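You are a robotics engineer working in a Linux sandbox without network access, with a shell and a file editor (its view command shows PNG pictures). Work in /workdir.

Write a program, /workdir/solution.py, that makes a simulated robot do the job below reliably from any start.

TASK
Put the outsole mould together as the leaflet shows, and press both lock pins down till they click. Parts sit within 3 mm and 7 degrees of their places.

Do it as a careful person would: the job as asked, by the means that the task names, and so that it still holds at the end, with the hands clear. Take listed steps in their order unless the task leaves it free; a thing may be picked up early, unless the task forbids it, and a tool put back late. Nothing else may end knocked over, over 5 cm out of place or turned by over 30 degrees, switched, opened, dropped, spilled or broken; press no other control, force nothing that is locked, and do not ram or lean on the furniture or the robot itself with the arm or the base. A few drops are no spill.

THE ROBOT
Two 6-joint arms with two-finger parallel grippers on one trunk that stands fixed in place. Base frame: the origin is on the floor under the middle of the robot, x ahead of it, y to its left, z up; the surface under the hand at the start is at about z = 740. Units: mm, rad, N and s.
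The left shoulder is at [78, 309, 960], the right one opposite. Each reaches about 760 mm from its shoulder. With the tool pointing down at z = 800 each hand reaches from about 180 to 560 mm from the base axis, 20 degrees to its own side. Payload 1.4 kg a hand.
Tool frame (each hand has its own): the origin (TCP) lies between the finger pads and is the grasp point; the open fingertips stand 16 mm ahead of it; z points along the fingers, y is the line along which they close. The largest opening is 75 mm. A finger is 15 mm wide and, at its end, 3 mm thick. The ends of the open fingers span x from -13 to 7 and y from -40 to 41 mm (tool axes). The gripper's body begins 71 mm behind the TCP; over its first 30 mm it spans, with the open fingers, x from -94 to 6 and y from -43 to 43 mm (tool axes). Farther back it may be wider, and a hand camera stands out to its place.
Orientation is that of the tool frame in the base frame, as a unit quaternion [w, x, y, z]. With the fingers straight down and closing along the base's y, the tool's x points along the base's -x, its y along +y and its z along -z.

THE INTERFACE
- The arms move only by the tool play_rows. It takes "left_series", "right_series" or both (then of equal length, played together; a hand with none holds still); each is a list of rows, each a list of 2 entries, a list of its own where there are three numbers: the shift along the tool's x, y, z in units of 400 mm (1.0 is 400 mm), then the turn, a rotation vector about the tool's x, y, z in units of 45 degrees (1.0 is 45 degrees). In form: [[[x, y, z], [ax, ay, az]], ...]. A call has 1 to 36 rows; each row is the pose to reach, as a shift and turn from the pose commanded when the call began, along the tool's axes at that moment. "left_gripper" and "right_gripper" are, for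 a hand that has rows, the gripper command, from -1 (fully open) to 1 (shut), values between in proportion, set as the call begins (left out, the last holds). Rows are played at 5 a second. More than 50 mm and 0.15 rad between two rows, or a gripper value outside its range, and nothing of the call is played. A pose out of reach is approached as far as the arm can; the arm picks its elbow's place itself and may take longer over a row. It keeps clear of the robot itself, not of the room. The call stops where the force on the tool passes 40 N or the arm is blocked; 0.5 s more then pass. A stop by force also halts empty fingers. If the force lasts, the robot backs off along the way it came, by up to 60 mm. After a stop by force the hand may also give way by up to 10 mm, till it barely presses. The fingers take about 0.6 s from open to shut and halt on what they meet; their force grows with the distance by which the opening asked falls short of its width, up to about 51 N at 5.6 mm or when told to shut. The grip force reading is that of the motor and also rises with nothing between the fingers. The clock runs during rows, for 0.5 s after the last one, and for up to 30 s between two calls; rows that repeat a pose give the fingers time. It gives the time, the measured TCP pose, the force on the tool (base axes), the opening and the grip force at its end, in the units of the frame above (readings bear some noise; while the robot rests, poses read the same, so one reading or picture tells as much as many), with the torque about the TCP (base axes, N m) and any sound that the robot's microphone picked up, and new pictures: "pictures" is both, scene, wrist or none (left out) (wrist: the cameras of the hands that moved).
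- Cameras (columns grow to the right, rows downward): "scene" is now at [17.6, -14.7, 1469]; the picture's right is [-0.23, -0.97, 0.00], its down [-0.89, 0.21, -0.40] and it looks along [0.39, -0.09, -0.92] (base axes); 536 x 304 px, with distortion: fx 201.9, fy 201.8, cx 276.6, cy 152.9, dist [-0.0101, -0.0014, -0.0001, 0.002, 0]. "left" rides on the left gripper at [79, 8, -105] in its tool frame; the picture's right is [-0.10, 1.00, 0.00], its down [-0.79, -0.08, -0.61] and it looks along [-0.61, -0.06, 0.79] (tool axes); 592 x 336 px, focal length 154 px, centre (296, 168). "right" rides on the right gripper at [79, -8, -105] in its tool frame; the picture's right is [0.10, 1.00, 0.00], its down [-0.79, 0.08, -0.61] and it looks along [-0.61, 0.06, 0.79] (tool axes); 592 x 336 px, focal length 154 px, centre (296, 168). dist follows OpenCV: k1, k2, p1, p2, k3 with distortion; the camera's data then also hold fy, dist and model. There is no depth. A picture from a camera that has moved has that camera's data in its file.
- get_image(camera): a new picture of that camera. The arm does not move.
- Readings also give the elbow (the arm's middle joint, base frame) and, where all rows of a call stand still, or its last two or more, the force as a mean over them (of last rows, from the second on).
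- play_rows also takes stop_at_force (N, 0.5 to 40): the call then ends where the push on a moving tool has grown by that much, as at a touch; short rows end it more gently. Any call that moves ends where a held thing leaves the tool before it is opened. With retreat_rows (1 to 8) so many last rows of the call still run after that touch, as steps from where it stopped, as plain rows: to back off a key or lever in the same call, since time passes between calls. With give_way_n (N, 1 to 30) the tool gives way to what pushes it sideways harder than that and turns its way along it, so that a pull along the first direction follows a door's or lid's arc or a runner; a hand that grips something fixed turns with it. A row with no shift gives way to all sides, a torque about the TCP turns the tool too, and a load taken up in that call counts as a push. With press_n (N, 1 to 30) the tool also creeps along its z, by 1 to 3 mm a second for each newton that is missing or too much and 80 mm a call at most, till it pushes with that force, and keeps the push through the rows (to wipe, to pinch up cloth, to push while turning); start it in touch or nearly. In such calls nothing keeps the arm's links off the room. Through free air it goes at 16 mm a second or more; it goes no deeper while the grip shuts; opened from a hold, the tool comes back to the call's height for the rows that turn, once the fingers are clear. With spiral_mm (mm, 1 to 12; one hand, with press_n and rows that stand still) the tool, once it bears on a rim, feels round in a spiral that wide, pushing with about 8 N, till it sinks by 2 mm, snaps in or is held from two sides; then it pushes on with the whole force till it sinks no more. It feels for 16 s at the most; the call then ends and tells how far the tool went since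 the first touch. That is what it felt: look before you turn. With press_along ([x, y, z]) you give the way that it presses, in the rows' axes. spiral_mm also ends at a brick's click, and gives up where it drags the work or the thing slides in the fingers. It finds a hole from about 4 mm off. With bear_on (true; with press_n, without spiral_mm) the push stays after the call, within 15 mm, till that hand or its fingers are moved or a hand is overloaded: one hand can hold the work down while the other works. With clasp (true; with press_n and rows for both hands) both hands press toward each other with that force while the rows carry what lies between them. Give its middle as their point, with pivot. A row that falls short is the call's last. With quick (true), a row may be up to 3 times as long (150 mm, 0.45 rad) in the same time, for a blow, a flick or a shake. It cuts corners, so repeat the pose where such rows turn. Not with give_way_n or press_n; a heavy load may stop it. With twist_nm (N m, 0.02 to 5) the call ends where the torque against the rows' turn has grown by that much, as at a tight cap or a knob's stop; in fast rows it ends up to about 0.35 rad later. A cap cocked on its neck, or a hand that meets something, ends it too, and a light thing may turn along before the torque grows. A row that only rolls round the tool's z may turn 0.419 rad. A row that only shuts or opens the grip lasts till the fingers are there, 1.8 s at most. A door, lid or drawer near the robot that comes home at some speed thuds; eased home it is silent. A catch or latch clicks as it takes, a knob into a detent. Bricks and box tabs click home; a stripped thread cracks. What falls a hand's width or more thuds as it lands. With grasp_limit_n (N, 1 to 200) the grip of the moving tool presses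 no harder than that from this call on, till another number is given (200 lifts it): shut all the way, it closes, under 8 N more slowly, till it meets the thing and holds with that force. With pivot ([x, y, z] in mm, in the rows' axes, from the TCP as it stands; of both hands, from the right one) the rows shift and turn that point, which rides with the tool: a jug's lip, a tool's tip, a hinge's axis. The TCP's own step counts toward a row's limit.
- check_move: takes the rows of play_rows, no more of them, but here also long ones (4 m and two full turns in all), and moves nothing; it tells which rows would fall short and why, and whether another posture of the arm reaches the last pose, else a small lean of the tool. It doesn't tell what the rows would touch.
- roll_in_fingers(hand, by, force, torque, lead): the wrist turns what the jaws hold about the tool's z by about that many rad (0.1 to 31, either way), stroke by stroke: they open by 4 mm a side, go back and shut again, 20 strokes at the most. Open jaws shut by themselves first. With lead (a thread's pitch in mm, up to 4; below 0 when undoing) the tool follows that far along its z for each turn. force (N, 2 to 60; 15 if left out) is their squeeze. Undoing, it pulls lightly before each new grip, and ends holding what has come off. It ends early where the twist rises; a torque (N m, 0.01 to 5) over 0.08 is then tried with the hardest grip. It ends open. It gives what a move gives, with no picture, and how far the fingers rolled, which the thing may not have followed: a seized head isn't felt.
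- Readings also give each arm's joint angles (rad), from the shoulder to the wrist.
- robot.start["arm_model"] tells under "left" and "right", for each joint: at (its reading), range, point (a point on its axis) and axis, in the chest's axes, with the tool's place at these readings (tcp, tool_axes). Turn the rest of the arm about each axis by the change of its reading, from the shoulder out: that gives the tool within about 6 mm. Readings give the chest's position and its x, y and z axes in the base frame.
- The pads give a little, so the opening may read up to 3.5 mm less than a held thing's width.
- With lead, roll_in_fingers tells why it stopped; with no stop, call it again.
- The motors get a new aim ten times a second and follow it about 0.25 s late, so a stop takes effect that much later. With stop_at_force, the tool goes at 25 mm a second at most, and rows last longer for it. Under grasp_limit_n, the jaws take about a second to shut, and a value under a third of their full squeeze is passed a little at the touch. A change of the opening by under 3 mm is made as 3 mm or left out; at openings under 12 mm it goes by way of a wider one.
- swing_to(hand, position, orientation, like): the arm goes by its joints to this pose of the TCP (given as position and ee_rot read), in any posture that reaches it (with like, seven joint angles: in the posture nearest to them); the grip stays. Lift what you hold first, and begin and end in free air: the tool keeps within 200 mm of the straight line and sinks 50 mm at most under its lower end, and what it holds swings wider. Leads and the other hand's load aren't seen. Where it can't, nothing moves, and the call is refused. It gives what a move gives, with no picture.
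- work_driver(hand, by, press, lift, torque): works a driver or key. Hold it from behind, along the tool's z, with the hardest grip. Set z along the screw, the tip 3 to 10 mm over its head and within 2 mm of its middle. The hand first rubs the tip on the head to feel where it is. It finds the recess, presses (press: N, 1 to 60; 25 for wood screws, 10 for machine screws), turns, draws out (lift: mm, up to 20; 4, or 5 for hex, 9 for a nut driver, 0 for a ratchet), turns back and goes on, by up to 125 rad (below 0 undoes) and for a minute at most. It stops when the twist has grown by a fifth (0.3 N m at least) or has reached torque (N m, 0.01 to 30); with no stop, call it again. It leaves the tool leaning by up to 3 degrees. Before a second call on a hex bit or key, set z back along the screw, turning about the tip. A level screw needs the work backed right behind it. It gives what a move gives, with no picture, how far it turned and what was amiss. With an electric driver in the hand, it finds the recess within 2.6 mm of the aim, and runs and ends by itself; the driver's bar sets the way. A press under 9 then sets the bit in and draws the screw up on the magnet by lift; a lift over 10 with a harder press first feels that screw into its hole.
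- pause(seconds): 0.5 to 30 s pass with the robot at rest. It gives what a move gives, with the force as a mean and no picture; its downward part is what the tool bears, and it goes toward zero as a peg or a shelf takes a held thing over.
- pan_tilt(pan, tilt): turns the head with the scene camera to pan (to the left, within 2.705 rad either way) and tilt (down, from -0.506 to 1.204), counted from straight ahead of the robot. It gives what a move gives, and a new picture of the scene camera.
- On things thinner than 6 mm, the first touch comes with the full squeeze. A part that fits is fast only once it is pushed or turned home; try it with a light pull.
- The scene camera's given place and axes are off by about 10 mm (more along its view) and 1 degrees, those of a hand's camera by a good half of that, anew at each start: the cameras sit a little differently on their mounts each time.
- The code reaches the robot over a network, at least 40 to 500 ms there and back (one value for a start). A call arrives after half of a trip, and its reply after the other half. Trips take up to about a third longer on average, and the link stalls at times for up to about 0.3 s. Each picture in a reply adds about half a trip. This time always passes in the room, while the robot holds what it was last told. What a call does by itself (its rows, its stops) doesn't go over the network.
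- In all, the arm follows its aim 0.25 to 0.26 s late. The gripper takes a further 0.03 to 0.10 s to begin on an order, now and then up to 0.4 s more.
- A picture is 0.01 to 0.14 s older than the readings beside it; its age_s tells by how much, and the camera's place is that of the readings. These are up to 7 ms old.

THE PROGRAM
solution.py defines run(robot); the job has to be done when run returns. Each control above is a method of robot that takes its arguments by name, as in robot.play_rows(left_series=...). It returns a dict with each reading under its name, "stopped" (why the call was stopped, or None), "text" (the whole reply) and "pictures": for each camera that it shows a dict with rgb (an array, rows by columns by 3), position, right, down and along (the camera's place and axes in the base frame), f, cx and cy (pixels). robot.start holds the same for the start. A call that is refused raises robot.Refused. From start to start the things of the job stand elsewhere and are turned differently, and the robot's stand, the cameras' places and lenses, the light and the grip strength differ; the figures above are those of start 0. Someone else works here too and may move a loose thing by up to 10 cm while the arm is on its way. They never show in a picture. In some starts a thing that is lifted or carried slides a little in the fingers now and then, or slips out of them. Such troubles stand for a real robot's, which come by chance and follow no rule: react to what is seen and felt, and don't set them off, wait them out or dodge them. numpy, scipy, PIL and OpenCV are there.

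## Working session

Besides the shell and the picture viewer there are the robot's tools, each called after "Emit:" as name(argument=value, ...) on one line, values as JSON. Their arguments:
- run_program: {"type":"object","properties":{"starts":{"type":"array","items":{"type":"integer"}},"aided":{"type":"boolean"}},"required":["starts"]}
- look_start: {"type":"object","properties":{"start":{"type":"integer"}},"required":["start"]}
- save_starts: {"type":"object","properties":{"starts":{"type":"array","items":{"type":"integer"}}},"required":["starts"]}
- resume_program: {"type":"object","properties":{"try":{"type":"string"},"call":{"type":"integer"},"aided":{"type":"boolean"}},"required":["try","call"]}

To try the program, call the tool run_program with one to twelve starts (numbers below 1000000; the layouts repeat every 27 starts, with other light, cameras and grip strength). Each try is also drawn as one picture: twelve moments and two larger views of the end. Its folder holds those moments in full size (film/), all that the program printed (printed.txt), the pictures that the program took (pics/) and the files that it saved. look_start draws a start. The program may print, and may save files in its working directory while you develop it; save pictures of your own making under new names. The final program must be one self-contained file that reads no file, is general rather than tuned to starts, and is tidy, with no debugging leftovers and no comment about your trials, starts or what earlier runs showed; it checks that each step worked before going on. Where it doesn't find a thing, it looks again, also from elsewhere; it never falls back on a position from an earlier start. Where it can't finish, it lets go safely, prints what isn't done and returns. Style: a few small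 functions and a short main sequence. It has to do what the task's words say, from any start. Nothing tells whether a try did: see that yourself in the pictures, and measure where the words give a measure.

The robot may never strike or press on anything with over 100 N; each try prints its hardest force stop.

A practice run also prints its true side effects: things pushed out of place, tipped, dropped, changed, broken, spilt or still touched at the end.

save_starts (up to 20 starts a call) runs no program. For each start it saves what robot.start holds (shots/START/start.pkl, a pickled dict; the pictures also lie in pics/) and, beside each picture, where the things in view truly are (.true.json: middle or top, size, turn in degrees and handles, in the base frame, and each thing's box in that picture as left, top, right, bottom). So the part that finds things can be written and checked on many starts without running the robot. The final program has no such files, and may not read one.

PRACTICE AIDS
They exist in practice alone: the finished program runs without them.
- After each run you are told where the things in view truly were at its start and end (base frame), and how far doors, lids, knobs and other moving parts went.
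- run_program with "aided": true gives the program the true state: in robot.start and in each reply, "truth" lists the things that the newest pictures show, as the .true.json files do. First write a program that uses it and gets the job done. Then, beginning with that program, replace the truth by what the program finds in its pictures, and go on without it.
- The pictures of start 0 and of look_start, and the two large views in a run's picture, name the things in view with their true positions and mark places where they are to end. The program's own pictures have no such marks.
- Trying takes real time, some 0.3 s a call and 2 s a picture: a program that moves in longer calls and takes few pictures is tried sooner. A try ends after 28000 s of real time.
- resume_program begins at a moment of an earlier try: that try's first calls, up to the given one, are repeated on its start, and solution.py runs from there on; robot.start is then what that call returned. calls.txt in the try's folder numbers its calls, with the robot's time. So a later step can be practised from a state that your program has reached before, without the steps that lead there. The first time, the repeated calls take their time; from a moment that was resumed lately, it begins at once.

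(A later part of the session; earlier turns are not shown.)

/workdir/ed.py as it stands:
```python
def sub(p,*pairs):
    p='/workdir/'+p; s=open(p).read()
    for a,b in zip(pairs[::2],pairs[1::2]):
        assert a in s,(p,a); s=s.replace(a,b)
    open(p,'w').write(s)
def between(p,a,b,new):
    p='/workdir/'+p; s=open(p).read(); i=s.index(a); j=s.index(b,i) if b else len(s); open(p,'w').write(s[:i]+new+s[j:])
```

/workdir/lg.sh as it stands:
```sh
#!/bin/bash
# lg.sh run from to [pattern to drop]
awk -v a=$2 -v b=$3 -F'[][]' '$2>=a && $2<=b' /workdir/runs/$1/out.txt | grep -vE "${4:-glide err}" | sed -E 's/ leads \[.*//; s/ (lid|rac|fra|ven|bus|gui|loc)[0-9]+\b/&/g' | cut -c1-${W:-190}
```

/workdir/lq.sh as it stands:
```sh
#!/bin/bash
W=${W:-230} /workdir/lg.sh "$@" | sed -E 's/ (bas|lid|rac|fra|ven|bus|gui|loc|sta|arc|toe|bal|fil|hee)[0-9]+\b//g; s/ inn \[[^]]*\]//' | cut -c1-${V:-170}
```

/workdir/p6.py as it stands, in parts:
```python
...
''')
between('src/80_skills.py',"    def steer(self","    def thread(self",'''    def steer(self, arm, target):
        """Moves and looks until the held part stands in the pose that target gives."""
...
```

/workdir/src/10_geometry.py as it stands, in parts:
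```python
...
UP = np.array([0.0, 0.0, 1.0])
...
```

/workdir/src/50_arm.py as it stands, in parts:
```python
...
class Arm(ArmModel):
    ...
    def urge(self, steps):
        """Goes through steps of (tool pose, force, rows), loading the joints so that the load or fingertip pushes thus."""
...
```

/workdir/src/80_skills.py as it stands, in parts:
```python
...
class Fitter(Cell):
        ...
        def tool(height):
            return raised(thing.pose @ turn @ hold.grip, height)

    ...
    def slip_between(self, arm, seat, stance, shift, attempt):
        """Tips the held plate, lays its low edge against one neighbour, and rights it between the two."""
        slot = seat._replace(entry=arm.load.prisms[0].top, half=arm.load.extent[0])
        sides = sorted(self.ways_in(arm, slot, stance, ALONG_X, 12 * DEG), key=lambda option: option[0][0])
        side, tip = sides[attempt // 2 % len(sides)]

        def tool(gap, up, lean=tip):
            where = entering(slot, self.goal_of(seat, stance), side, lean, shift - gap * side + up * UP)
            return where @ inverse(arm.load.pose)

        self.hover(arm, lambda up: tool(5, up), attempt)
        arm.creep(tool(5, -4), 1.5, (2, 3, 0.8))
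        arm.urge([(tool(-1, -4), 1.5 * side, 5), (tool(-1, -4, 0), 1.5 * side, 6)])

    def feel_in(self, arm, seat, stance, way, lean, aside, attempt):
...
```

View /workdir/v/a.png

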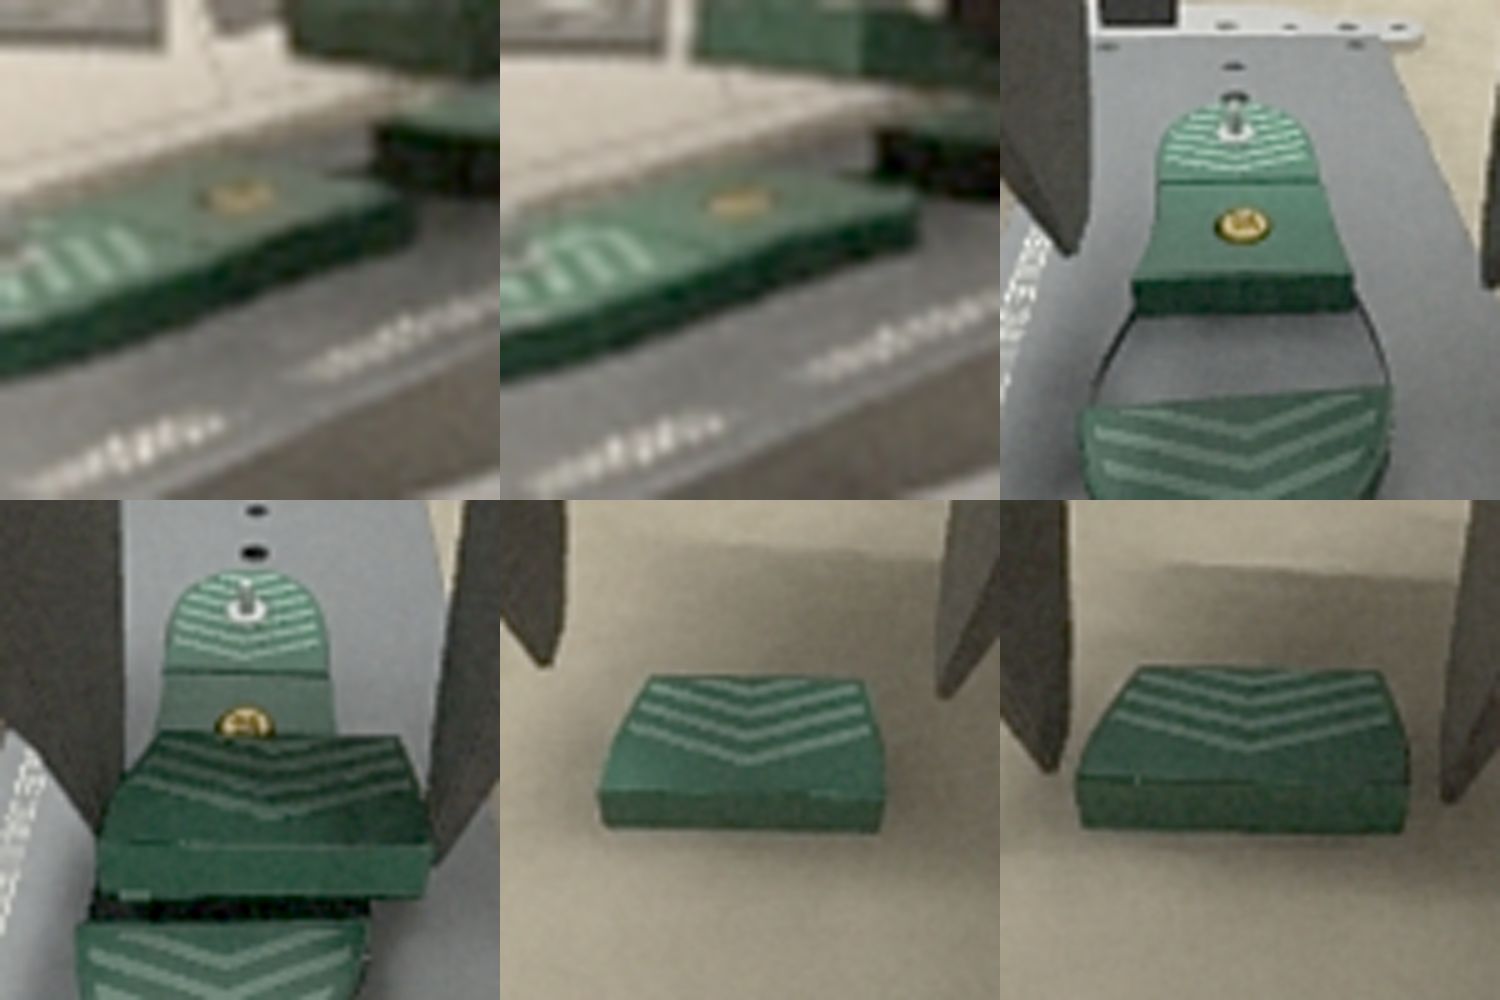

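```bash
cd /workdir && cat > e.py <<'EOF'
from ed import *
p='src/80_skills.py'
sub(p,"""        arm.urge([(tool(-1, -4), 1.5 * side, 5), (tool(-1, -4, 0), 1.5 * side, 6)])
""","""        push = 1.5 * side - 2 * UP
        arm.urge([(tool(1, -6), 0 * UP, 4), (tool(-1, -9), push, 5), (tool(-1, -9, 0), push, 7)])
""","lays its low edge against one neighbour, and rights it between the two.","slides it down along one neighbour, and rights it between the two.")
EOF
python3 e.py; V=230 ./lq.sh 074_start14 187 235; V=230 ./lq.sh 074_start14 486 512;  grep -a STOPPED runs/074_start1[47]/out.txt
```

```text
[187] look l [-51. 17. 83.] q3 -0.3 | 
[187] == seated True heel [-53.8 -0.9 22.7] yaw 0.6 up [-0.1 -0.6] true err [-1.1 -0.8 -0.3] yaw 1 tilt 0
[187] ===== done heel [-52.4 0. 23. ] yaw -0.0 up [0. 0.] true err [0.3 0.2 0. ] yaw 1 tilt 0
[187] ===== 3 toe t 432.8
[190] look r [417. 64. 70.] q3 -0.2 | 
[190]  recognise [414. 70. 0.] toe@5:0.97 heel@145:0.55 heel@-170:0.47 -> toe [415.9 74.3 0. ] yaw 5.0 up [0. 0.] true err [0.6 3.4 0. ] yaw 5 tilt 0
[190] == plan toe [415.7 72.6 -0. ] yaw 5.1 up [-0. 0.] true err [0.4 1.7 -0. ] yaw 5 tilt 0 | r c7.2 w32 p35/35 y100/95 o44 tilt-0.00 -> toe [58. -0. 23.] 0.1s
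[192] look r [416. 63. 58.] q3 -0.3 | 
[194] look r [417. 63. 42.] q3 -0.3 | 
[198] look r [417. 62. 24.] q3 -0.3 | 
[201]  grip 0 moved [0.4 0.2 0.4] w 31.6 T [417.4 62.4 24.8]
[202] look r [417. 62. 25.] q3 -0.3 | toe [415.7 72.9 0.1] up [-0.4 0.1] yaw 5.6 err [-0.7 2. 0.1]
[203] STOPPED stopped in row 5 (right hand): the held thing left the tool; the commanded pose is now the measured one
[204] TROUBLE the right arm fell short: stopped in row 5 (right hand): the held thing left the tool; the commanded pose is now the measured one
[204] == recover 0.0
[209] look r [53. 1. 92.] q3 -0.3 | 
[211] look r [403. 65. 68.] q3 -0.4 | 
[211]  recognise [413. 54. 0.] toe@-5:0.86 toe@30:0.82 ball@-170:0.51 -> toe [413. 52.2 0. ] yaw -5.0 up [0. 0.] true err [-2.4 -1.6 0. ] yaw 10 tilt 0
[211] == plan toe [413.6 52.8 0. ] yaw 6.9 up [-0. 0.] true err [-1.7 -1.1 0. ] yaw 10 tilt 0 | r c9.3 w32 p45/45 y92/85 o44 tilt-0.00 -> toe [58. -0. 23.] 0.1s
[213] look r [415. 40. 56.] q3 0.1 | 
[213] TROUBLE the toe is not where it was
[213] == recover 44.0
[220] look l [54. 8. 85.] q3 -0.3 | 
[223] look r [420. 47. 70.] q3 -0.5 | 
[225] look r [345. 111. 67.] q3 -0.3 | 
[225]  recognise [347. 124. 0.] toe@20:0.99 toe@55:0.70 heel@170:0.57 -> toe [350. 126.4 0. ] yaw 20.0 up [0. 0.] true err [-0.1 -0.4 0. ] yaw 28 tilt 0
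[225] == plan toe [350.3 126.4 0. ] yaw 27.7 up [-0. 0.] true err [0.3 -0.4 0. ] yaw 28 tilt 0 | r c12.1 w32 p45/45 y123/95 o44 tilt-0.00 -> toe [58. -0. 23.] 1.9s
[227] look r [354. 115. 60.] q3 -0.6 | 
[230] look r [355. 118. 41.] q3 -0.6 | 
[232] look r [356. 119. 23.] q3 -0.6 | 
[235]  grip 0 moved [0. 0.4 0.2] w 31.6 T [355.7 119.4 22.9]
[486] look l [-104. 16. 112.] q3 -0.3 | 
[486] == seated True guide pin [-93. 1.2 12.5] yaw 74.8 up [-1.2 -1.9] true err [0.2 0.3 -0.1] yaw -30 tilt 0
[486] ===== done guide pin [-94. -0. 12.] yaw -0.0 up [0. -0.] true err [-0.3 -0. -0.5] yaw -30 tilt 0
[486] ===== 8 frame t 1006.7
[488] look l [-40. -158. 191.] q3 -0.1 | 
[488]  recognise [-20. -116. 0.] frame@-10:0.99 frame@170:0.60 -> frame [-21.7 -122.2 0. ] yaw -10.0 up [0. 0.] true err [-0. 0.6 0. ] yaw -10 tilt 0
[488] == plan frame [-21.1 -122.6 0. ] yaw -10.1 up [-0. -0.] true err [0.6 0.2 0. ] yaw -10 tilt 0 | r c9.8 w7 p40/40 y155/165 o19 tilt-0.00 -> frame [0. -0. 28.] 0.2s
[492] look r [-6. -156. 65.] q3 0.2 | 
[494] look r [-6. -156. 48.] q3 0.2 | 
[497] look r [-6. -158. 28.] q3 0.2 | 
[500]  grip 0 moved [0. 0. 0.] w 7.0 T [-6.3 -158.2 27.6]
[501] look r [-6. -158. 28.] q3 0.2 | frame [-21.4 -122.3 0.4] up [0.1 0.1] yaw -10.3 err [0.2 0.5 0.4]
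[502] STOPPED stopped in row 6 (right hand): the held thing left the tool; the commanded pose is now the measured one
[503] TROUBLE the right arm fell short: stopped in row 6 (right hand): the held thing left the tool; the commanded pose is now the measured one
[503] == recover 0.0
[508] look r [26. -38. 131.] q3 -0.3 | 
[510] look r [61. -143. 166.] q3 -0.1 | 
[510]  recognise [-31. -121. 0.] frame@-10:0.98 frame@170:0.60 -> frame [-19. -125. 0.] yaw -10.0 up [0. 0.] true err [-0.4 -1.3 0. ] yaw -11 tilt 0
[510] == plan frame [-19.3 -124.1 -0. ] yaw -10.7 up [0. 0.] true err [-0.6 -0.3 -0. ] yaw -11 tilt 0 | l c10.9 w7 p30/30 y-11/-0 o19 tilt-0.00 -> frame [0. -0. 28.] 0.1s
runs/074_start14/out.txt:[203] STOPPED stopped in row 5 (right hand): the held thing left the tool; the commanded pose is now the measured one
runs/074_start14/out.txt:[502] STOPPED stopped in row 6 (right hand): the held thing left the tool; the commanded pose is now the measured one
runs/074_start17/out.txt:[717] STOPPED stopped in row 1 (left hand): the held thing left the tool; the commanded pose is now the measured one
```

```bash
cd /workdir && W=330 V=300 ./lq.sh 074_start14 740 900 'look|glide' 
```

```text
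[744]  recognise [279. -213. 0.] lock pin@-82:0.86 lock pin@90:0.41 lock pin@-176:0.36 -> lock pin [332.5 -209. 10.1] yaw 180.0 up [-57.3 0. ] true err [1.2 0. 0. ] yaw 267 tilt 90
[744] == plan lock pin [333.2 -213.3 10.1] yaw -13.0 up [-57.1 5.1] true err [2. -1.5 0. ] yaw 267 tilt 90 | r c8.0 w20 p-35/56 y175/121 o32 tilt0.00 -> lock pin [119. -1. 43.] 0.1s
[753]  grip 0 moved [0.2 0.1 0. ] w 18.5 T [269.3 -208.3 18.8]
[756] == slid [-1.8 -0.3 3. ] [-0. -4.5 -0.3] lock pin [333.9 -213.9 33.7] up [-56.9 5. ] yaw 179.0 err [1.8 -0.2 -0.8]
[756] == thread
[758] == watch [(array([17., -67., 154.]), 45, 265, 86, 60)]
[764]  creep 3 [-0.3 0. 0.7] lock pin [118.7 -1.4 62.4] up [0.2 -0.7] yaw 120.2 err [-0.5 1.2 -1.6] V(58,-2,60)t0y-134 G(94,-1,40)t1 L(119,-3,65)t2 1.2,-0.1,62 -0.3,0.0,64
[766] == slid [1. 0.2 -1.8] [-0. 2.1 0.1] lock pin [119.5 -3.3 62.8] up [-0.8 1.1] yaw 120.1 err [-0.3 0.3 -1.2]
[769]  creep 2 [-0.2 -0.4 -1.5] lock pin [118.4 -1. 61.3] up [0. -0.7] yaw 120.1 err [-0.9 0.6 -0.7] V(58,-2,60)t0y-134 G(94,-1,40)t1 L(119,-2,63)t0 -0.2,-0.4,61
[771] == steered lock pin [118.4 -1.4 61.3] up [0. -0.3] yaw 120.0 err [-0.9 0.5 -0.7] V(58,-2,60)t0y-134 G(94,-1,40)t1 L(119,-2,63)t0 
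[777]  creep 6 [0.1 -0.3 -0.4] lock pin [118.4 -0.6 50.6] up [0. -0.7] yaw 120.2 err [-0.9 -0. -1.4] V(58,-2,60)t0y-134 G(94,-1,40)t1 L(119,-1,53)t1 0.0,0.9,61 1.5,-3.2,56F0.5 0.6,-1.5,53 0.1,-0.7,50 0.1,-0.3,51
[779]  creep 1 [-0.4 -0.2 0.2] lock pin [118.4 -0. 50.1] up [0.1 -0.8] yaw 120.2 err [-0.8 0.6 -0.9] V(58,-2,60)t0y-134 G(94,-1,40)t1 L(119,-1,52)t1 
[781] == steered lock pin [118.3 -0. 49.8] up [0.1 -0.7] yaw 120.2 err [-1. 0.6 -1.2] V(58,-2,60)t0y-134 G(94,-1,40)t1 L(119,-1,52)t1 
[792]  creep 11 [-0.2 -0.4 -0.2] lock pin [118.4 -0.6 40.8] up [0.1 -0.7] yaw 120.3 err [-0.8 0. -0.2] V(58,-1,60)t0y-134 G(94,-0,40)t0 L(119,-1,42)t2 -0.7,0.3,50 -0.1,0.1,49 -0.1,0.1,49 0.3,-1.5,47F0.7 -0.3,-0.0,46 -0.2,0.2,44 -0.0,-0.2,42 0.1,-0.1,42 -0.0,-0.2,42 -0.2,-0.4,41F0.9
[792] == caught lock pin [118.4 -0.6 40.8] up [0.1 -0.7] yaw 120.3 err [-0.8 0. -0.2] V(58,-1,60)t0y-134 G(94,-0,40)t0 L(119,-1,42)t2 
[793]  grip 26.5 moved [0. 0. 0.] w 26.3 T [122.7 -8.4 105.6]
[800] == seated True lock pin [118. 0.6 41.3] yaw 119.2 up [1.1 -2.4] true err [-0.7 0.3 0.3] yaw -72 tilt 2
[800] ===== done lock pin [118. 0.6 41.3] yaw 119.2 up [1.1 -2.4] true err [-0.7 0.3 0.3] yaw -72 tilt 2
[800] ===== 14 lock pin t 1612.5
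[803]  recognise [-367. -115. 0.] lock pin@35:0.68 lock pin@-73:0.56 lock pin@40:0.56 -> lock pin [-399.8 -76.7 10.1] yaw -50.0 up [36.8 -43.9] true err [-1.2 0.6 0. ] yaw 39 tilt 90
[803] == plan lock pin [-398.6 -77.5 10.1] yaw -54.0 up [35.9 -44.6] true err [-0.5 -0.7 0. ] yaw 39 tilt 90 | l c15.9 w7 p0/0 y129/-0 o19 tilt0.00 -> None [-158. -205. 10.] 7.7s
[812]  grip 0 moved [0.2 -0.5 0.1] w 7.0 T [-377.6 -104.9 21.4]
[819]  urge lag [0.3 -1.6 0.4] [-0.1 0.1 -0.3] F [-0.8 -1. 3.4] lock pin [-157.2 -206.8 8.9] up [-57.3 0.3] yaw 38.9 err [0.5 0.4 -1. ] 
[821]  grip 15.0 moved [0. 0. 0.] w 15.1 T [-191.5 -206.4 20.7]
[826]  recognise [-211. -207. 0.] lock pin@-91:0.78 lock pin@-78:0.37 lock pin@131:0.23 -> lock pin [-156.9 -208. 10.1] yaw 180.0 up [-57.3 0. ] true err [1.8 1. 0. ] yaw 270 tilt 90
[826] == plan lock pin [-156.5 -210. 10.1] yaw -5.8 up [-57.3 1.5] true err [2.2 -0.2 0. ] yaw 270 tilt 90 | l c12.1 w20 p-25/66 y179/75 o32 tilt0.00 -> lock pin [-119. -1. 43.] 6.3s
[843]  grip 0 moved [-0. -0.1 0.3] w 18.2 T [-212.1 -209.3 27.5]
[846] == thread
[848] == watch [(array([-1., -35., 155.]), 50, 265, 89, 60)]
[858]  creep 7 [-0.1 0.2 0.4] lock pin [-119.5 -0.3 63.4] up [0.1 -1.1] yaw 75.4 err [0.3 0.1 -0.6] G(-94,-1,40)t1 V(-67,-2,60)t0y-164 L(-120,-1,65)t1 -0.7,-1.9,59 1.1,2.1,68 -1.2,-0.1,68 -0.5,-1.1,65 0.1,0.9,64F0.6 -0.1,0.2,63
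[863]  creep 2 [-0.7 0.1 -0.8] lock pin [-120. -0.7 62. ] up [0.2 -0.9] yaw 75.5 err [-2.2 1.8 -0. ] G(-94,-1,40)t1 V(-67,-2,60)t0y-164 L(-118,-3,63)t1 -0.7,0.1,62
[867]  creep 1 [0. 0.6 -0.2] lock pin [-119.2 -0.2 63.2] up [0.1 -1.1] yaw 75.5 err [-1.4 0.2 -0.8] G(-94,-1,40)t1 V(-67,-2,60)t0y-164 L(-118,-1,65)t0 
[869] == steered lock pin [-118.7 0.4 63.1] up [0. -1.7] yaw 75.5 err [-1. 0.6 -0.9] G(-94,-1,40)t1 V(-67,-2,60)t0y-164 L(-118,-1,65)t0 
[875]  creep 6 [-0. 0.2 0. ] lock pin [-119.3 -0.7 50.8] up [0.1 -1.1] yaw 75.3 err [0.5 0.7 -0.2] G(-94,-1,40)t1 V(-67,-2,60)t0y-164 L(-120,-2,52)t1 0.9,-1.5,59 0.6,0.4,58 -0.6,-0.5,55 -0.0,0.1,52 -0.0,0.2,51
[877]  creep 1 [-0.3 -0.6 -0.8] lock pin [-119.3 -0.6 48.8] up [0.1 -1. ] yaw 75.3 err [0.5 0.9 0.8] G(-94,-1,40)t1 V(-67,-2,60)t0y-164 L(-120,-2,49)t1 
[879] == steered lock pin [-119.7 -0.8 47.8] up [0. -1.2] yaw 75.4 err [-0. 0.5 -0.2] G(-94,-1,40)t1 V(-67,-2,60)t0y-164 L(-120,-2,49)t1 
[883]  creep 4 [-0.5 -0.9 0.5] lock pin [-119.5 -0.6 42.4] up [0.1 -0.9] yaw 75.4 err [-0.8 0. -0.6] G(-94,-1,40)t1 V(-67,-2,60)t0y-164 L(-119,-1,44)t1 -0.2,-1.8,45 -0.2,-0.5,44 -0.5,-0.9,42
[883] == caught lock pin [-119.5 -0.6 42.4] up [0.1 -0.9] yaw 75.4 err [-0.8 0. -0.6] G(-94,-1,40)t1 V(-67,-2,60)t0y-164 L(-119,-1,44)t1 
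[884]  grip 26.2 moved [-0.1 -0.2 -0.8] w 26.3 T [-123.6 -16.5 97.8]
[891] == seated True lock pin [-119.4 -2.7 42.2] yaw 75.6 up [-1.2 -7.3] true err [-1.3 -5.6 7. ] yaw 236 tilt 3
[891] ===== done lock pin [-119.4 -2.7 42.2] yaw 75.6 up [-1.2 -7.3] true err [-1.3 -5.6 7. ] yaw 236 tilt 3
[891] ===== mend
[893] == seated True bush [-36.7 -0.8 51. ] yaw 0.3 up [0. 0.2] true err [-1. -0.8 1. ] yaw -76 tilt 0
[900] == seated False vent [58.3 -0.4 50.9] yaw -0.2 up [0.1 -0.6] true err [-1. -22.5 -4.1] yaw 1 tilt 90
[900] ===== 11 vent t 1823.7
```

```bash
cd /workdir && python3 tl.py 074_start14 880 905 "vent|lock|lid|bush|frame" | cut -c1-260
```

```text
880 play_ l 2 F(-1,-4,0)   fra(0,-1,39)y0t0 lid(0,-2,65)y0t0 ven(58,-1,60)y-44t0 ven(-67,-2,60)y-74t0 bus(-36,-2,63)y-76t0 loc(119,-1,72)y-72t2 loc(-119,-2,78)y235t1
881 play_ l 2 F(-2,-3,1)   fra(0,-1,39)y0t0 lid(0,-2,65)y0t0 ven(58,-1,60)y-44t0 ven(-67,-2,60)y-74t0 bus(-36,-2,63)y-76t0 loc(119,-1,72)y-72t2 loc(-119,-1,76)y236t1
882 play_ l 2 F(-2,-2,1)   fra(0,-1,39)y0t0 lid(0,-2,65)y0t0 ven(58,-1,60)y-44t0 ven(-67,-2,60)y-74t0 bus(-36,-2,63)y-76t0 loc(119,-1,72)y-72t2 loc(-119,-1,74)y236t1
883 swing l 0 F(1,0,1)   fra(0,-1,39)y0t0 lid(0,-2,65)y0t0 ven(58,-1,60)y-44t0 ven(-67,-2,60)y-74t0 bus(-36,-2,63)y-76t0 loc(119,-1,72)y-72t2 loc(-119,-1,74)y236t1
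884 play_ l 5 F(-1,0,0)   fra(0,-1,39)y0t0 lid(0,-1,65)y0t0 ven(59,22,65)y1t90 ven(-71,185,7)y81t90 bus(-36,0,63)y-76t0 loc(119,-2,72)y-73t4 loc(-119,-1,66)y236t3
885 play_ l 5 F(-0,-1,-2)   fra(0,-1,39)y0t0 lid(0,-1,65)y0t0 ven(59,22,65)y1t90 ven(-71,185,7)y81t90 bus(-36,0,63)y-76t0 loc(119,-2,72)y-73t4 loc(-119,-1,66)y236t3
886 swing l 0 F(-0,-1,0)   fra(0,-1,39)y0t0 lid(0,-1,65)y0t0 ven(59,22,65)y1t90 ven(-71,185,7)y81t90 bus(-36,0,63)y-76t0 loc(119,-2,72)y-73t4 loc(-119,-1,66)y236t3
887 play_ r 1 F(1,-0,1)   fra(0,-1,39)y0t0 lid(0,-1,65)y0t0 ven(59,22,65)y1t90 ven(-71,185,7)y81t90 bus(-36,0,63)y-76t0 loc(119,-2,72)y-73t4 loc(-119,-1,66)y236t3
888 play_ l 1 F(0,-1,-1)   fra(0,-1,39)y0t0 lid(0,-1,65)y0t0 ven(59,22,65)y1t90 ven(-71,185,7)y81t90 bus(-36,0,63)y-76t0 loc(119,-2,72)y-73t4 loc(-119,-1,66)y236t3
889 play_ r 31 F(1,2,1)   fra(0,-1,39)y0t0 lid(0,-1,65)y0t0 ven(59,22,65)y1t90 ven(-71,185,7)y81t90 bus(-36,0,63)y-76t0 loc(119,-2,72)y-73t4 loc(-119,-1,66)y236t3
890 play_ l 21 F(-2,-5,0)   fra(0,-1,39)y0t0 lid(0,-1,65)y0t0 ven(59,22,65)y1t90 ven(-71,185,7)y81t90 bus(-36,0,63)y-76t0 loc(119,-2,72)y-73t4 loc(-119,-1,66)y236t3
891 play_ l 1 F(-1,-6,-1)   fra(0,-1,39)y0t0 lid(0,-1,65)y0t0 ven(59,22,65)y1t90 ven(-71,185,7)y81t90 bus(-36,0,63)y-76t0 loc(119,-2,72)y-73t4 loc(-119,-1,66)y236t3
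892 play_ l 12 F(-0,0,2)   fra(0,-1,39)y0t0 lid(0,-1,65)y0t0 ven(59,22,65)y1t90 ven(-71,185,7)y81t90 bus(-36,0,63)y-76t0 loc(119,-2,72)y-73t4 loc(-119,-1,66)y236t3
893 play_ l 1 F(0,1,2)   fra(0,-1,39)y0t0 lid(0,-1,65)y0t0 ven(59,22,65)y1t90 ven(-71,185,7)y81t90 bus(-36,0,63)y-76t0 loc(119,-2,72)y-73t4 loc(-119,-1,66)y236t3
894 play_ l 11 F(2,6,-0)   fra(0,-1,39)y0t0 lid(0,-1,65)y0t0 ven(59,22,65)y1t90 ven(-71,185,7)y81t90 bus(-36,0,63)y-76t0 loc(119,-2,72)y-73t4 loc(-119,-1,66)y236t3
895 play_ l 1 F(2,5,1)   fra(0,-1,39)y0t0 lid(0,-1,65)y0t0 ven(59,22,65)y1t90 ven(-71,185,7)y81t90 bus(-36,0,63)y-76t0 loc(119,-2,72)y-73t4 loc(-119,-1,66)y236t3
896 play_ l 29 F(-2,4,1)   fra(0,-1,39)y0t0 lid(0,-1,65)y0t0 ven(59,22,65)y1t90 ven(-71,185,7)y81t90 bus(-36,0,63)y-76t0 loc(119,-2,72)y-73t4 loc(-119,-1,66)y236t3
897 play_ r 36 F(0,-2,1)   fra(0,-1,39)y0t0 lid(0,-1,65)y0t0 ven(59,22,65)y1t90 ven(-71,185,7)y81t90 bus(-36,0,63)y-76t0 loc(119,-2,72)y-73t4 loc(-119,-1,66)y236t3
898 play_ r 1 F(-1,1,1)   fra(0,-1,39)y0t0 lid(0,-1,65)y0t0 ven(59,22,65)y1t90 ven(-71,185,7)y81t90 bus(-36,0,63)y-76t0 loc(119,-2,72)y-73t4 loc(-119,-1,66)y236t3
899 play_ r 13 F(-1,2,3)   fra(0,-1,39)y0t0 lid(0,-1,65)y0t0 ven(59,22,65)y1t90 ven(-71,185,7)y81t90 bus(-36,0,63)y-76t0 loc(119,-2,72)y-73t4 loc(-119,-1,66)y236t3
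900 play_ r 1 F(-0,1,3)   fra(0,-1,39)y0t0 lid(0,-1,65)y0t0 ven(59,22,65)y1t90 ven(-71,185,7)y81t90 bus(-36,0,63)y-76t0 loc(119,-2,72)y-73t4 loc(-119,-1,66)y236t3
901 play_ r 32 F(1,4,0)   fra(0,-1,39)y0t0 lid(0,-1,65)y0t0 ven(59,22,65)y1t90 ven(-71,185,7)y81t90 bus(-36,0,63)y-76t0 loc(119,-2,72)y-73t4 loc(-119,-1,66)y236t3
902 play_ l 24 F(-0,0,2)   fra(0,-1,39)y0t0 lid(0,-1,65)y0t0 ven(59,22,65)y1t90 ven(-71,185,7)y81t90 bus(-36,0,63)y-76t0 loc(119,-2,72)y-73t4 loc(-119,-1,66)y236t3
903 play_ l 1 F(-0,1,2)   fra(0,-1,39)y0t0 lid(0,-1,65)y0t0 ven(59,22,65)y1t90 ven(-71,185,7)y81t90 bus(-36,0,63)y-76t0 loc(119,-2,72)y-73t4 loc(-119,-1,66)y236t3
904 play_ l 8 F(-2,2,0)   fra(0,-1,39)y0t0 lid(0,-1,65)y0t0 ven(59,22,65)y1t90 ven(-71,185,7)y81t90 bus(-36,0,63)y-76t0 loc(119,-2,72)y-73t4 loc(-119,-1,66)y236t3
905 play_ l 1 F(-1,-2,1)   fra(0,-1,39)y0t0 lid(0,-1,65)y0t0 ven(59,22,65)y1t90 ven(-71,185,7)y81t90 bus(-36,0,63)y-76t0 loc(119,-2,72)y-73t4 loc(-119,-1,66)y236t3
```

```bash
cd /workdir && W=260 V=220 ./lq.sh 074_start14 891 1245 'glide|creep|steered' | head -170
```

```text
[891] look l [-114. 18. 143.] q3 -0.3 | 
[891] == seated True lock pin [-119.4 -2.7 42.2] yaw 75.6 up [-1.2 -7.3] true err [-1.3 -5.6 7. ] yaw 236 tilt 3
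[891] ===== done lock pin [-119.4 -2.7 42.2] yaw 75.6 up [-1.2 -7.3] true err [-1.3 -5.6 7. ] yaw 236 tilt 3
[891] ===== mend
[893] look l [-29. 20. 120.] q3 -0.5 | 
[893] == seated True bush [-36.7 -0.8 51. ] yaw 0.3 up [0. 0.2] true err [-1. -0.8 1. ] yaw -76 tilt 0
[895] look l [50. -14. 134.] q3 -0.2 | 
[898] look r [50. 14. 117.] q3 -0.5 | 
[900] look r [51. 9. 120.] q3 -0.2 | 
[900] == seated False vent [58.3 -0.4 50.9] yaw -0.2 up [0.1 -0.6] true err [-1. -22.5 -4.1] yaw 1 tilt 90
[900] ===== 11 vent t 1823.7
[903] look l [-336. -143. 80.] q3 0.1 | 
[905] look l [-334. -109. 75.] q3 -0.2 | 
[907] look l [65. 5. 122.] q3 -0.4 | 
[909] look l [-291. -110. 170.] q3 -0.1 | 
[911] look l [-399. -174. 174.] q3 -0.1 | 
[913] look l [-363. 18. 155.] q3 -0.3 | 
[915] look l [-202. 30. 156.] q3 -0.3 | 
[917] look l [-99. -175. 172.] q3 -0.1 | 
[919] look l [154. -189. 152.] q3 -0.1 | 
[922] look r [381. -80. 171.] q3 -0.3 | 
[924] look r [292. 28. 153.] q3 -0.4 | 
[926] look r [154. 3. 135.] q3 -0.2 | 
[929] look l [-173. 36. 136.] q3 -0.6 | 
[931] look l [-96. 93. 125.] q3 -0.5 | 
[931]  recognise [56. 24. 58.] vent@150:0.72 vent@-102:0.64 vent@-111:0.61 -> vent [50.8 12.1 64.6] yaw 55.0 up [32.9 46.9] true err [-2.7 -1.7 -0.5] yaw 1 tilt 90
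[933] look l [52. 12. 126.] q3 -0.4 | 
[937] look r [58. 38. 109.] q3 -0.3 | 
[939] look r [144. 20. 148.] q3 -0.8 | 
[939] == seated True vent [57.8 -1.5 50.6] yaw 0.1 up [0.2 -1.6] true err [-1.4 -23.8 -4.4] yaw 1 tilt 90
[939] ===== done vent [57.7 -0.5 50.6] yaw 0.1 up [0.1 -1. ] true err [-1.5 -22.6 -4.4] yaw 1 tilt 90
[942] look l [-59. 21. 110.] q3 -0.4 | 
[944] look l [-57. -16. 136.] q3 -0.3 | 
[946] look l [-47. 15. 109.] q3 -0.4 | 
[946] == seated False vent [-66.8 -0.9 51.1] yaw 0.0 up [-0. -0.7] true err [-126.1 -23. -3.9] yaw 1 tilt 90
[946] ===== 12 vent t 1985.2
[948] look l [-334. -143. 77.] q3 0.0 | 
[950] look l [-336. -112. 78.] q3 -0.2 | 
[952] look l [-65. -3. 119.] q3 0.3 | 
[954] look l [-296. -111. 170.] q3 -0.1 | 
[956] look l [-401. -173. 175.] q3 -0.2 | 
[958] look l [-363. 18. 156.] q3 -0.3 | 
[960] look l [-203. 25. 153.] q3 -0.3 | 
[962] look l [-101. -172. 176.] q3 -0.1 | 
[964] look l [155. -192. 154.] q3 -0.1 | 
[967] look r [381. -81. 173.] q3 -0.3 | 
[969] look r [293. 27. 153.] q3 -0.4 | 
[971] look r [153. 3. 133.] q3 -0.2 | 
[974] look l [-173. 37. 137.] q3 -0.7 | 
[976] look l [-95. 93. 124.] q3 -0.5 | 
[976]  recognise [57. 24. 58.] vent@136:0.69 vent@-121:0.64 vent@21:0.64 -> vent [48.9 11. 64.6] yaw 55.0 up [32.9 46.9] true err [-4.6 -2.8 -0.5] yaw 1 tilt 90
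[976] == plan vent [50.4 12. 67.5] yaw -126.4 up [29.5 48.2] true err [-3.8 -1.6 0.8] yaw 1 tilt 90 | l c25.3 w13 p36/45 y58/120 o25 tilt0.01 -> None [77. -171. 7.] 32.6s
[978] look l [56. 20. 112.] q3 -0.6 | 
[982] look l [56. 18. 94.] q3 -0.5 | 
[985] look l [55. 19. 79.] q3 -0.4 | 
[988]  grip 0 moved [-0.3 0.2 0. ] w 11.5 T [54.3 19.6 79.4]
[989] look l [55. 19. 79.] q3 -0.4 | vent [50.8 11.8 67.1] up [23.8 51.5] yaw -142.2 err [-1.4 -3.2 1.7]
[991] look l [54. 18. 109.] q3 -0.5 | vent [50.5 10.4 95.9] up [23.7 51.6] yaw -141.2 err [-1.6 -3.6 0.5]
[994] look l [72. -165. 38.] q3 -0.0 | vent [75.6 -170. 23.8] up [-29.1 49.3] yaw -169.0 err [2.2 -0.4 -0.2]
[995]  urge lag [-2.5 -0.6 0.8] [-0.2 0.4 -0. ] F [1.6 0.5 4.6] vent [74. -172.1 5.9] up [-28.6 49.6] yaw -151.8 err [1.7 -1.5 -1.2] 
[997]  grip 19.5 moved [0.3 -0.3 -0. ] w 19.6 T [70.3 -166.5 20.7]
[1000] look l [70. -167. 51.] q3 -0.0 | 
[1000] == plan vent [72.8 -171.8 7.5] yaw 143.2 up [-28.7 49.5] true err [1.5 -1.2 1. ] yaw 29 tilt 90 | l c19.7 w13 p-8/-5 y-60/120 o25 tilt-0.02 -> None [-147. -194. 7.] 54.9s
[1003] look l [65. -160. 53.] q3 -0.1 | 
[1006] look l [62. -155. 36.] q3 -0.1 | 
[1008] look l [62. -155. 20.] q3 -0.1 | 
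[1011]  grip 0 moved [0.4 0.4 -0.2] w 11.8 T [62.4 -154.2 19.9]
[1012] look l [62. -154. 20.] q3 -0.1 | vent [70.8 -170.4 6.5] up [-28.6 49.6] yaw -24.4 err [0.5 0.3 0. ]
[1014] look l [62. -154. 50.] q3 -0.1 | vent [70.5 -169.9 36.4] up [-28.5 49.6] yaw -24.6 err [0.2 0.7 0.1]
[1018] look l [-139. -210. 39.] q3 0.4 | vent [-148.9 -193.5 26.6] up [28.8 -49.5] yaw -65.8 err [0.8 -0.2 0.6]
[1019]  urge lag [-1.6 -0.6 2.1] [0.1 0.1 0.2] F [-1.1 -1.2 6.1] vent [-148.3 -194.1 7.2] up [28.8 -49.5] yaw -46.2 err [0.4 -0.8 0.3] 
[1021]  grip 19.8 moved [-0.1 0. 0. ] w 19.6 T [-139. -211.4 19.5]
[1024] look l [-139. -209. 52.] q3 0.4 | 
[1024] == plan vent [-148.6 -194.1 8.1] yaw 116.4 up [28.7 -49.6] true err [0.2 -0.8 2.3] yaw 209 tilt 90 | l c14.9 w13 p-24/66 y-60/59 o25 tilt-0.00 -> vent [-66. -1. 51.] 0.5s
[1027] look l [-138. -215. 54.] q3 1.0 | 
[1029] look l [-137. -213. 36.] q3 1.0 | 
[1032] look l [-138. -214. 18.] q3 1.0 | 
[1035]  grip 0 moved [-0.1 0.1 0.1] w 11.5 T [-138.1 -213.9 18.3]
[1036] look l [-138. -214. 18.] q3 1.0 | vent [-149.8 -193.4 6.5] up [28.4 -49.8] yaw -54.4 err [-0.2 -0.1 0.5]
[1038] look l [-137. -213. 51.] q3 1.0 | vent [-149.3 -192.9 38.7] up [28.2 -49.9] yaw -32.6 err [0.3 0.4 -0.3]
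[1038] == thread
[1040] == watch [(array([44., -61., 151.]), 56, 267, 90, 59)]
[1041] look r [44. -61. 150.] q3 0.2 | vent [-66.8 -3. 79.7] up [0.4 -0.6] yaw 60.2 err [1. -0.1 -0.3]
[1042] look l [-73. -13. 104.] q3 0.6 | vent [-67.3 -2.5 80.5] up [0. -1.6] yaw 60.3 err [0.4 0.3 0.5]
[1046] look r [44. -62. 149.] q3 0.2 | vent [-66.1 -0.5 61.8] up [0.2 -0.8] yaw 60.2 err [0.6 0.4 0.8]
[1047] look l [-72. -10. 85.] q3 0.6 | vent [-66.6 -0.2 61.1] up [-0.2 -1.5] yaw 60.1 err [0.1 0.6 0.1]
[1057] == caught vent [-66.5 -0.7 50.5] up [0.3 -0.9] yaw 60.1 err [-0.7 0.2 0.5] G(-94,0,40)t1 V(-66,-1,60)t0y-174 L(-119,-2,36)t4 
[1058]  grip 19.5 moved [0. 0. 0.] w 19.6 T [-72. -10.4 74.6]
[1061] look r [44. -63. 148.] q3 0.2 | 
[1062] look l [-72. -11. 104.] q3 0.6 | 
[1065] look l [-61. 24. 113.] q3 -0.4 | 
[1065] == seated True vent [-66.6 -1.3 50.9] yaw 59.9 up [0.5 -0. ] true err [-0.8 -0.3 0.9] yaw -84 tilt 0
[1065] ===== done vent [-66.3 -1.6 50.8] yaw 0.0 up [0. -1.] true err [-0.5 -0.8 0.8] yaw -84 tilt 0
[1065] == press lock pin [119.3 0. 43.8] yaw 119.2 up [0.6 -4.2] true err [0.3 -0.2 2.7] yaw -73 tilt 4
[1069] look r [122. -7. 143.] q3 -0.5 | 
[1072] look r [120. -6. 127.] q3 -0.5 | 
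[1073]  urge lag [-1.5 2. 1.4] [0.4 0.2 -0.2] F [-1.2 2. 2.6] T [119. -4.3 121.5] G(94,-0,40)t0 L(119,-1,42)t1 
[1074]  urge lag [0.9 -1.2 -1.5] [-0.3 -0.4 0.2] F [-2.2 5.9 3.1] T [121.3 -7.5 120. ] G(94,-0,40)t0 L(120,-2,41)t5 
[1075]  urge lag [1.8 -3.9 -4.9] [-1. -0.5 -0.2] F [-0.1 1.2 5.9] T [122.3 -10.2 115.1] G(94,-1,40)t2 L(120,-3,37)t8 
[1076]  urge lag [-0.7 2.3 -3.6] [0.2 0. 0. ] F [-0.6 -0.9 9. ] T [119.7 -4. 111.6] G(94,-0,40)t0 L(119,-0,34)t1 
[1077]  urge lag [0.1 1. -2.1] [0.4 0. 0. ] F [1.7 -3.4 9.9] T [120.5 -5.3 109.5] G(94,-0,40)t0 L(119,-0,33)t1 
[1078]  urge lag [0.7 -0.8 -10.9] [-0.7 -0.6 0. ] F [-0.8 2.3 12.9] T [121.1 -7.1 98.6] G(94,-0,40)t0 L(119,-1,23)t2 
[1079] SOUND heard: snap
[1079]  urge lag [0.8 -1.1 -7.1] [-0.4 -0.2 -0.1] F [0.4 0.5 13.6] T [121.2 -7.4 91.6] G(94,-0,40)t0 L(119,-0,16)t1 
[1080]  urge lag [-2. 3.8 2.4] [0.9 0.5 -0.1] F [2.4 -4.4 4.2] T [119.2 -3.5 93.9] G(94,-0,40)t0 L(119,-0,16)t0 
[1083] look r [120. -5. 129.] q3 -0.5 | 
[1083] == pressed True lock pin [118.8 -0.6 15.7] yaw -0.1 up [0.9 -2.1] true err [0. -1.7 0.7] yaw -73 tilt 0 G(94,-0,40)t0 L(119,-0,16)t0 
[1083] == press lock pin [-118.8 -1. 38.4] yaw 76.4 up [0.1 -4.7] true err [-0.1 -1.5 3.3] yaw 236 tilt 4
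[1087] look l [-119. -4. 137.] q3 -0.5 | 
[1089] look l [-119. -5. 121.] q3 -0.4 | 
[1090]  urge lag [0.1 -0.9 -0.4] [-0.2 -0.2 0. ] F [-0.7 -5.3 1.5] T [-118.5 -6. 114.3] G(-94,0,40)t1 V(-66,-1,60)t0y-174 L(-119,-2,36)t4 
[1091]  urge lag [-0.1 1.4 -0.1] [0.4 0.3 0. ] F [-0.6 -8.2 3.2] T [-118.8 -3.6 114.2] G(-94,0,40)t1 V(-66,0,60)t0y-174 L(-119,-1,36)t2 
[1092]  urge lag [-0.7 -1.9 -1.1] [-0.4 0.3 -0. ] F [-0.9 -2.1 5.7] T [-119.3 -7. 113.2] G(-94,0,40)t1 V(-66,0,60)t0y-174 L(-119,-2,35)t4 
[1093]  urge lag [-0.5 -0.8 -2.4] [-0.2 0.2 -0. ] F [0.1 0.7 10.7] T [-119.1 -5.9 110.8] G(-94,0,40)t1 V(-66,0,60)t0y-174 L(-118,-1,34)t3 
[1094]  urge lag [0.1 1.6 -1.2] [0.5 0. -0. ] F [1.2 3. 15.4] T [-118.6 -3.4 109.5] G(-94,0,40)t1 V(-66,0,60)t0y-174 L(-118,0,33)t2 
[1095]  urge lag [0.4 -0.8 -0.2] [-0.6 0.2 -0.1] F [-1. -2.7 15.3] T [-118.2 -5.8 109.3] G(-94,0,40)t1 V(-66,0,60)t0y-174 L(-118,-1,33)t3 
[1096]  urge lag [-0.6 -2.6 -4.7] [-0.4 0.1 0. ] F [0.5 2.7 14.2] T [-119.2 -7.7 104.6] G(-94,0,40)t1 V(-66,-1,60)t0y-174 L(-119,-2,29)t4 
[1097] SOUND heard: snap
[1097]  urge lag [-0.6 -0.4 -12.7] [-0.7 0.3 0.1] F [-0.5 -3.1 16.9] T [-119.2 -5.5 92. ] G(-94,0,40)t1 V(-66,0,60)t0y-174 L(-119,0,16)t2 
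[1098]  urge lag [0.6 2.5 2.1] [0.9 -0.1 -0. ] F [-0.8 -0.4 4.1] T [-118.6 -2.9 94.1] G(-94,0,40)t1 V(-66,0,60)t0y-174 L(-119,0,16)t1 
[1101] look l [-120. -6. 130.] q3 -0.4 | 
[1101] == pressed True lock pin [-119.1 -1.5 15.8] yaw -0.2 up [-0.3 -1.6] true err [-0.5 -2.3 0.8] yaw 237 tilt 1 G(-94,0,40)t1 V(-66,0,60)t0y-174 L(-119,0,16)t1 
[1101] ===== mend
[1103] look l [-30. 19. 118.] q3 -0.5 | 
[1103] == seated True bush [-36.4 -1.3 51.4] yaw -1.8 up [0. 0.8] true err [-0.7 -1.1 1.4] yaw -76 tilt 0
[1105] look l [67. 12. 114.] q3 -0.4 | 
[1108] look r [50. 14. 112.] q3 -0.5 | 
[1110] look r [48. 3. 116.] q3 -0.2 | 
[1110] == seated False vent [57.7 -0.4 50.6] yaw 0.1 up [0.1 -1. ] true err [123.5 -0.6 0.6] yaw -84 tilt 0
[1110] ===== 11 vent t 2411.6
[1113] look l [-334. -142. 78.] q3 0.0 | 
[1115] look l [-334. -109. 77.] q3 -0.2 | 
[1117] look l [66. 0. 118.] q3 -0.4 | 
[1119] look l [-293. -109. 171.] q3 -0.1 | 
[1121] look l [-398. -170. 174.] q3 -0.2 | 
[1123] look l [-365. 19. 154.] q3 -0.3 | 
[1125] look l [-202. 27. 151.] q3 -0.3 | 
[1127] look l [-101. -173. 172.] q3 -0.1 | 
[1129] look l [154. -190. 153.] q3 -0.1 | 
[1132] look r [380. -80. 169.] q3 -0.3 | 
[1134] look r [289. 27. 150.] q3 -0.4 | 
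[1136] look r [153. 2. 135.] q3 -0.2 | 
[1139] look l [-172. 37. 138.] q3 -0.7 | 
[1141] look l [-102. 73. 108.] q3 -0.0 | 
[1143] look l [-137. 93. 106.] q3 -0.3 | 
[1145] look l [-57. 72. 105.] q3 -0.3 | 
[1147] look l [-335. -144. 76.] q3 0.1 | 
[1149] look l [-336. -110. 75.] q3 -0.2 | 
[1151] look l [65. 4. 119.] q3 -0.3 | 
[1153] look l [-294. -110. 173.] q3 -0.1 | 
[1155] look l [-400. -171. 176.] q3 -0.2 | 
[1157] look l [-363. 17. 149.] q3 -0.3 | 
[1159] look l [-203. 26. 148.] q3 -0.3 | 
[1161] look l [-100. -175. 173.] q3 -0.1 | 
[1163] look l [152. -192. 151.] q3 -0.1 | 
[1166] look r [381. -81. 170.] q3 -0.3 | 
[1168] look r [292. 26. 152.] q3 -0.4 | 
[1170] look r [152. 2. 135.] q3 -0.2 | 
[1173] look l [-174. 32. 128.] q3 -0.6 | 
[1175] look l [-333. -141. 78.] q3 0.0 | 
[1177] look l [-338. -108. 78.] q3 -0.2 | 
[1179] look l [66. 6. 121.] q3 -0.3 | 
[1181] look l [-293. -111. 172.] q3 -0.1 | 
[1183] look l [-400. -169. 174.] q3 -0.2 | 
[1185] look l [-366. 18. 155.] q3 -0.3 | 
[1187] look l [-205. 26. 146.] q3 -0.3 | 
[1189] look l [-100. -170. 170.] q3 -0.1 | 
[1191] look l [151. -192. 151.] q3 -0.1 | 
[1194] look r [379. -82. 170.] q3 -0.3 | 
[1196] look r [293. 27. 151.] q3 -0.4 | 
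```

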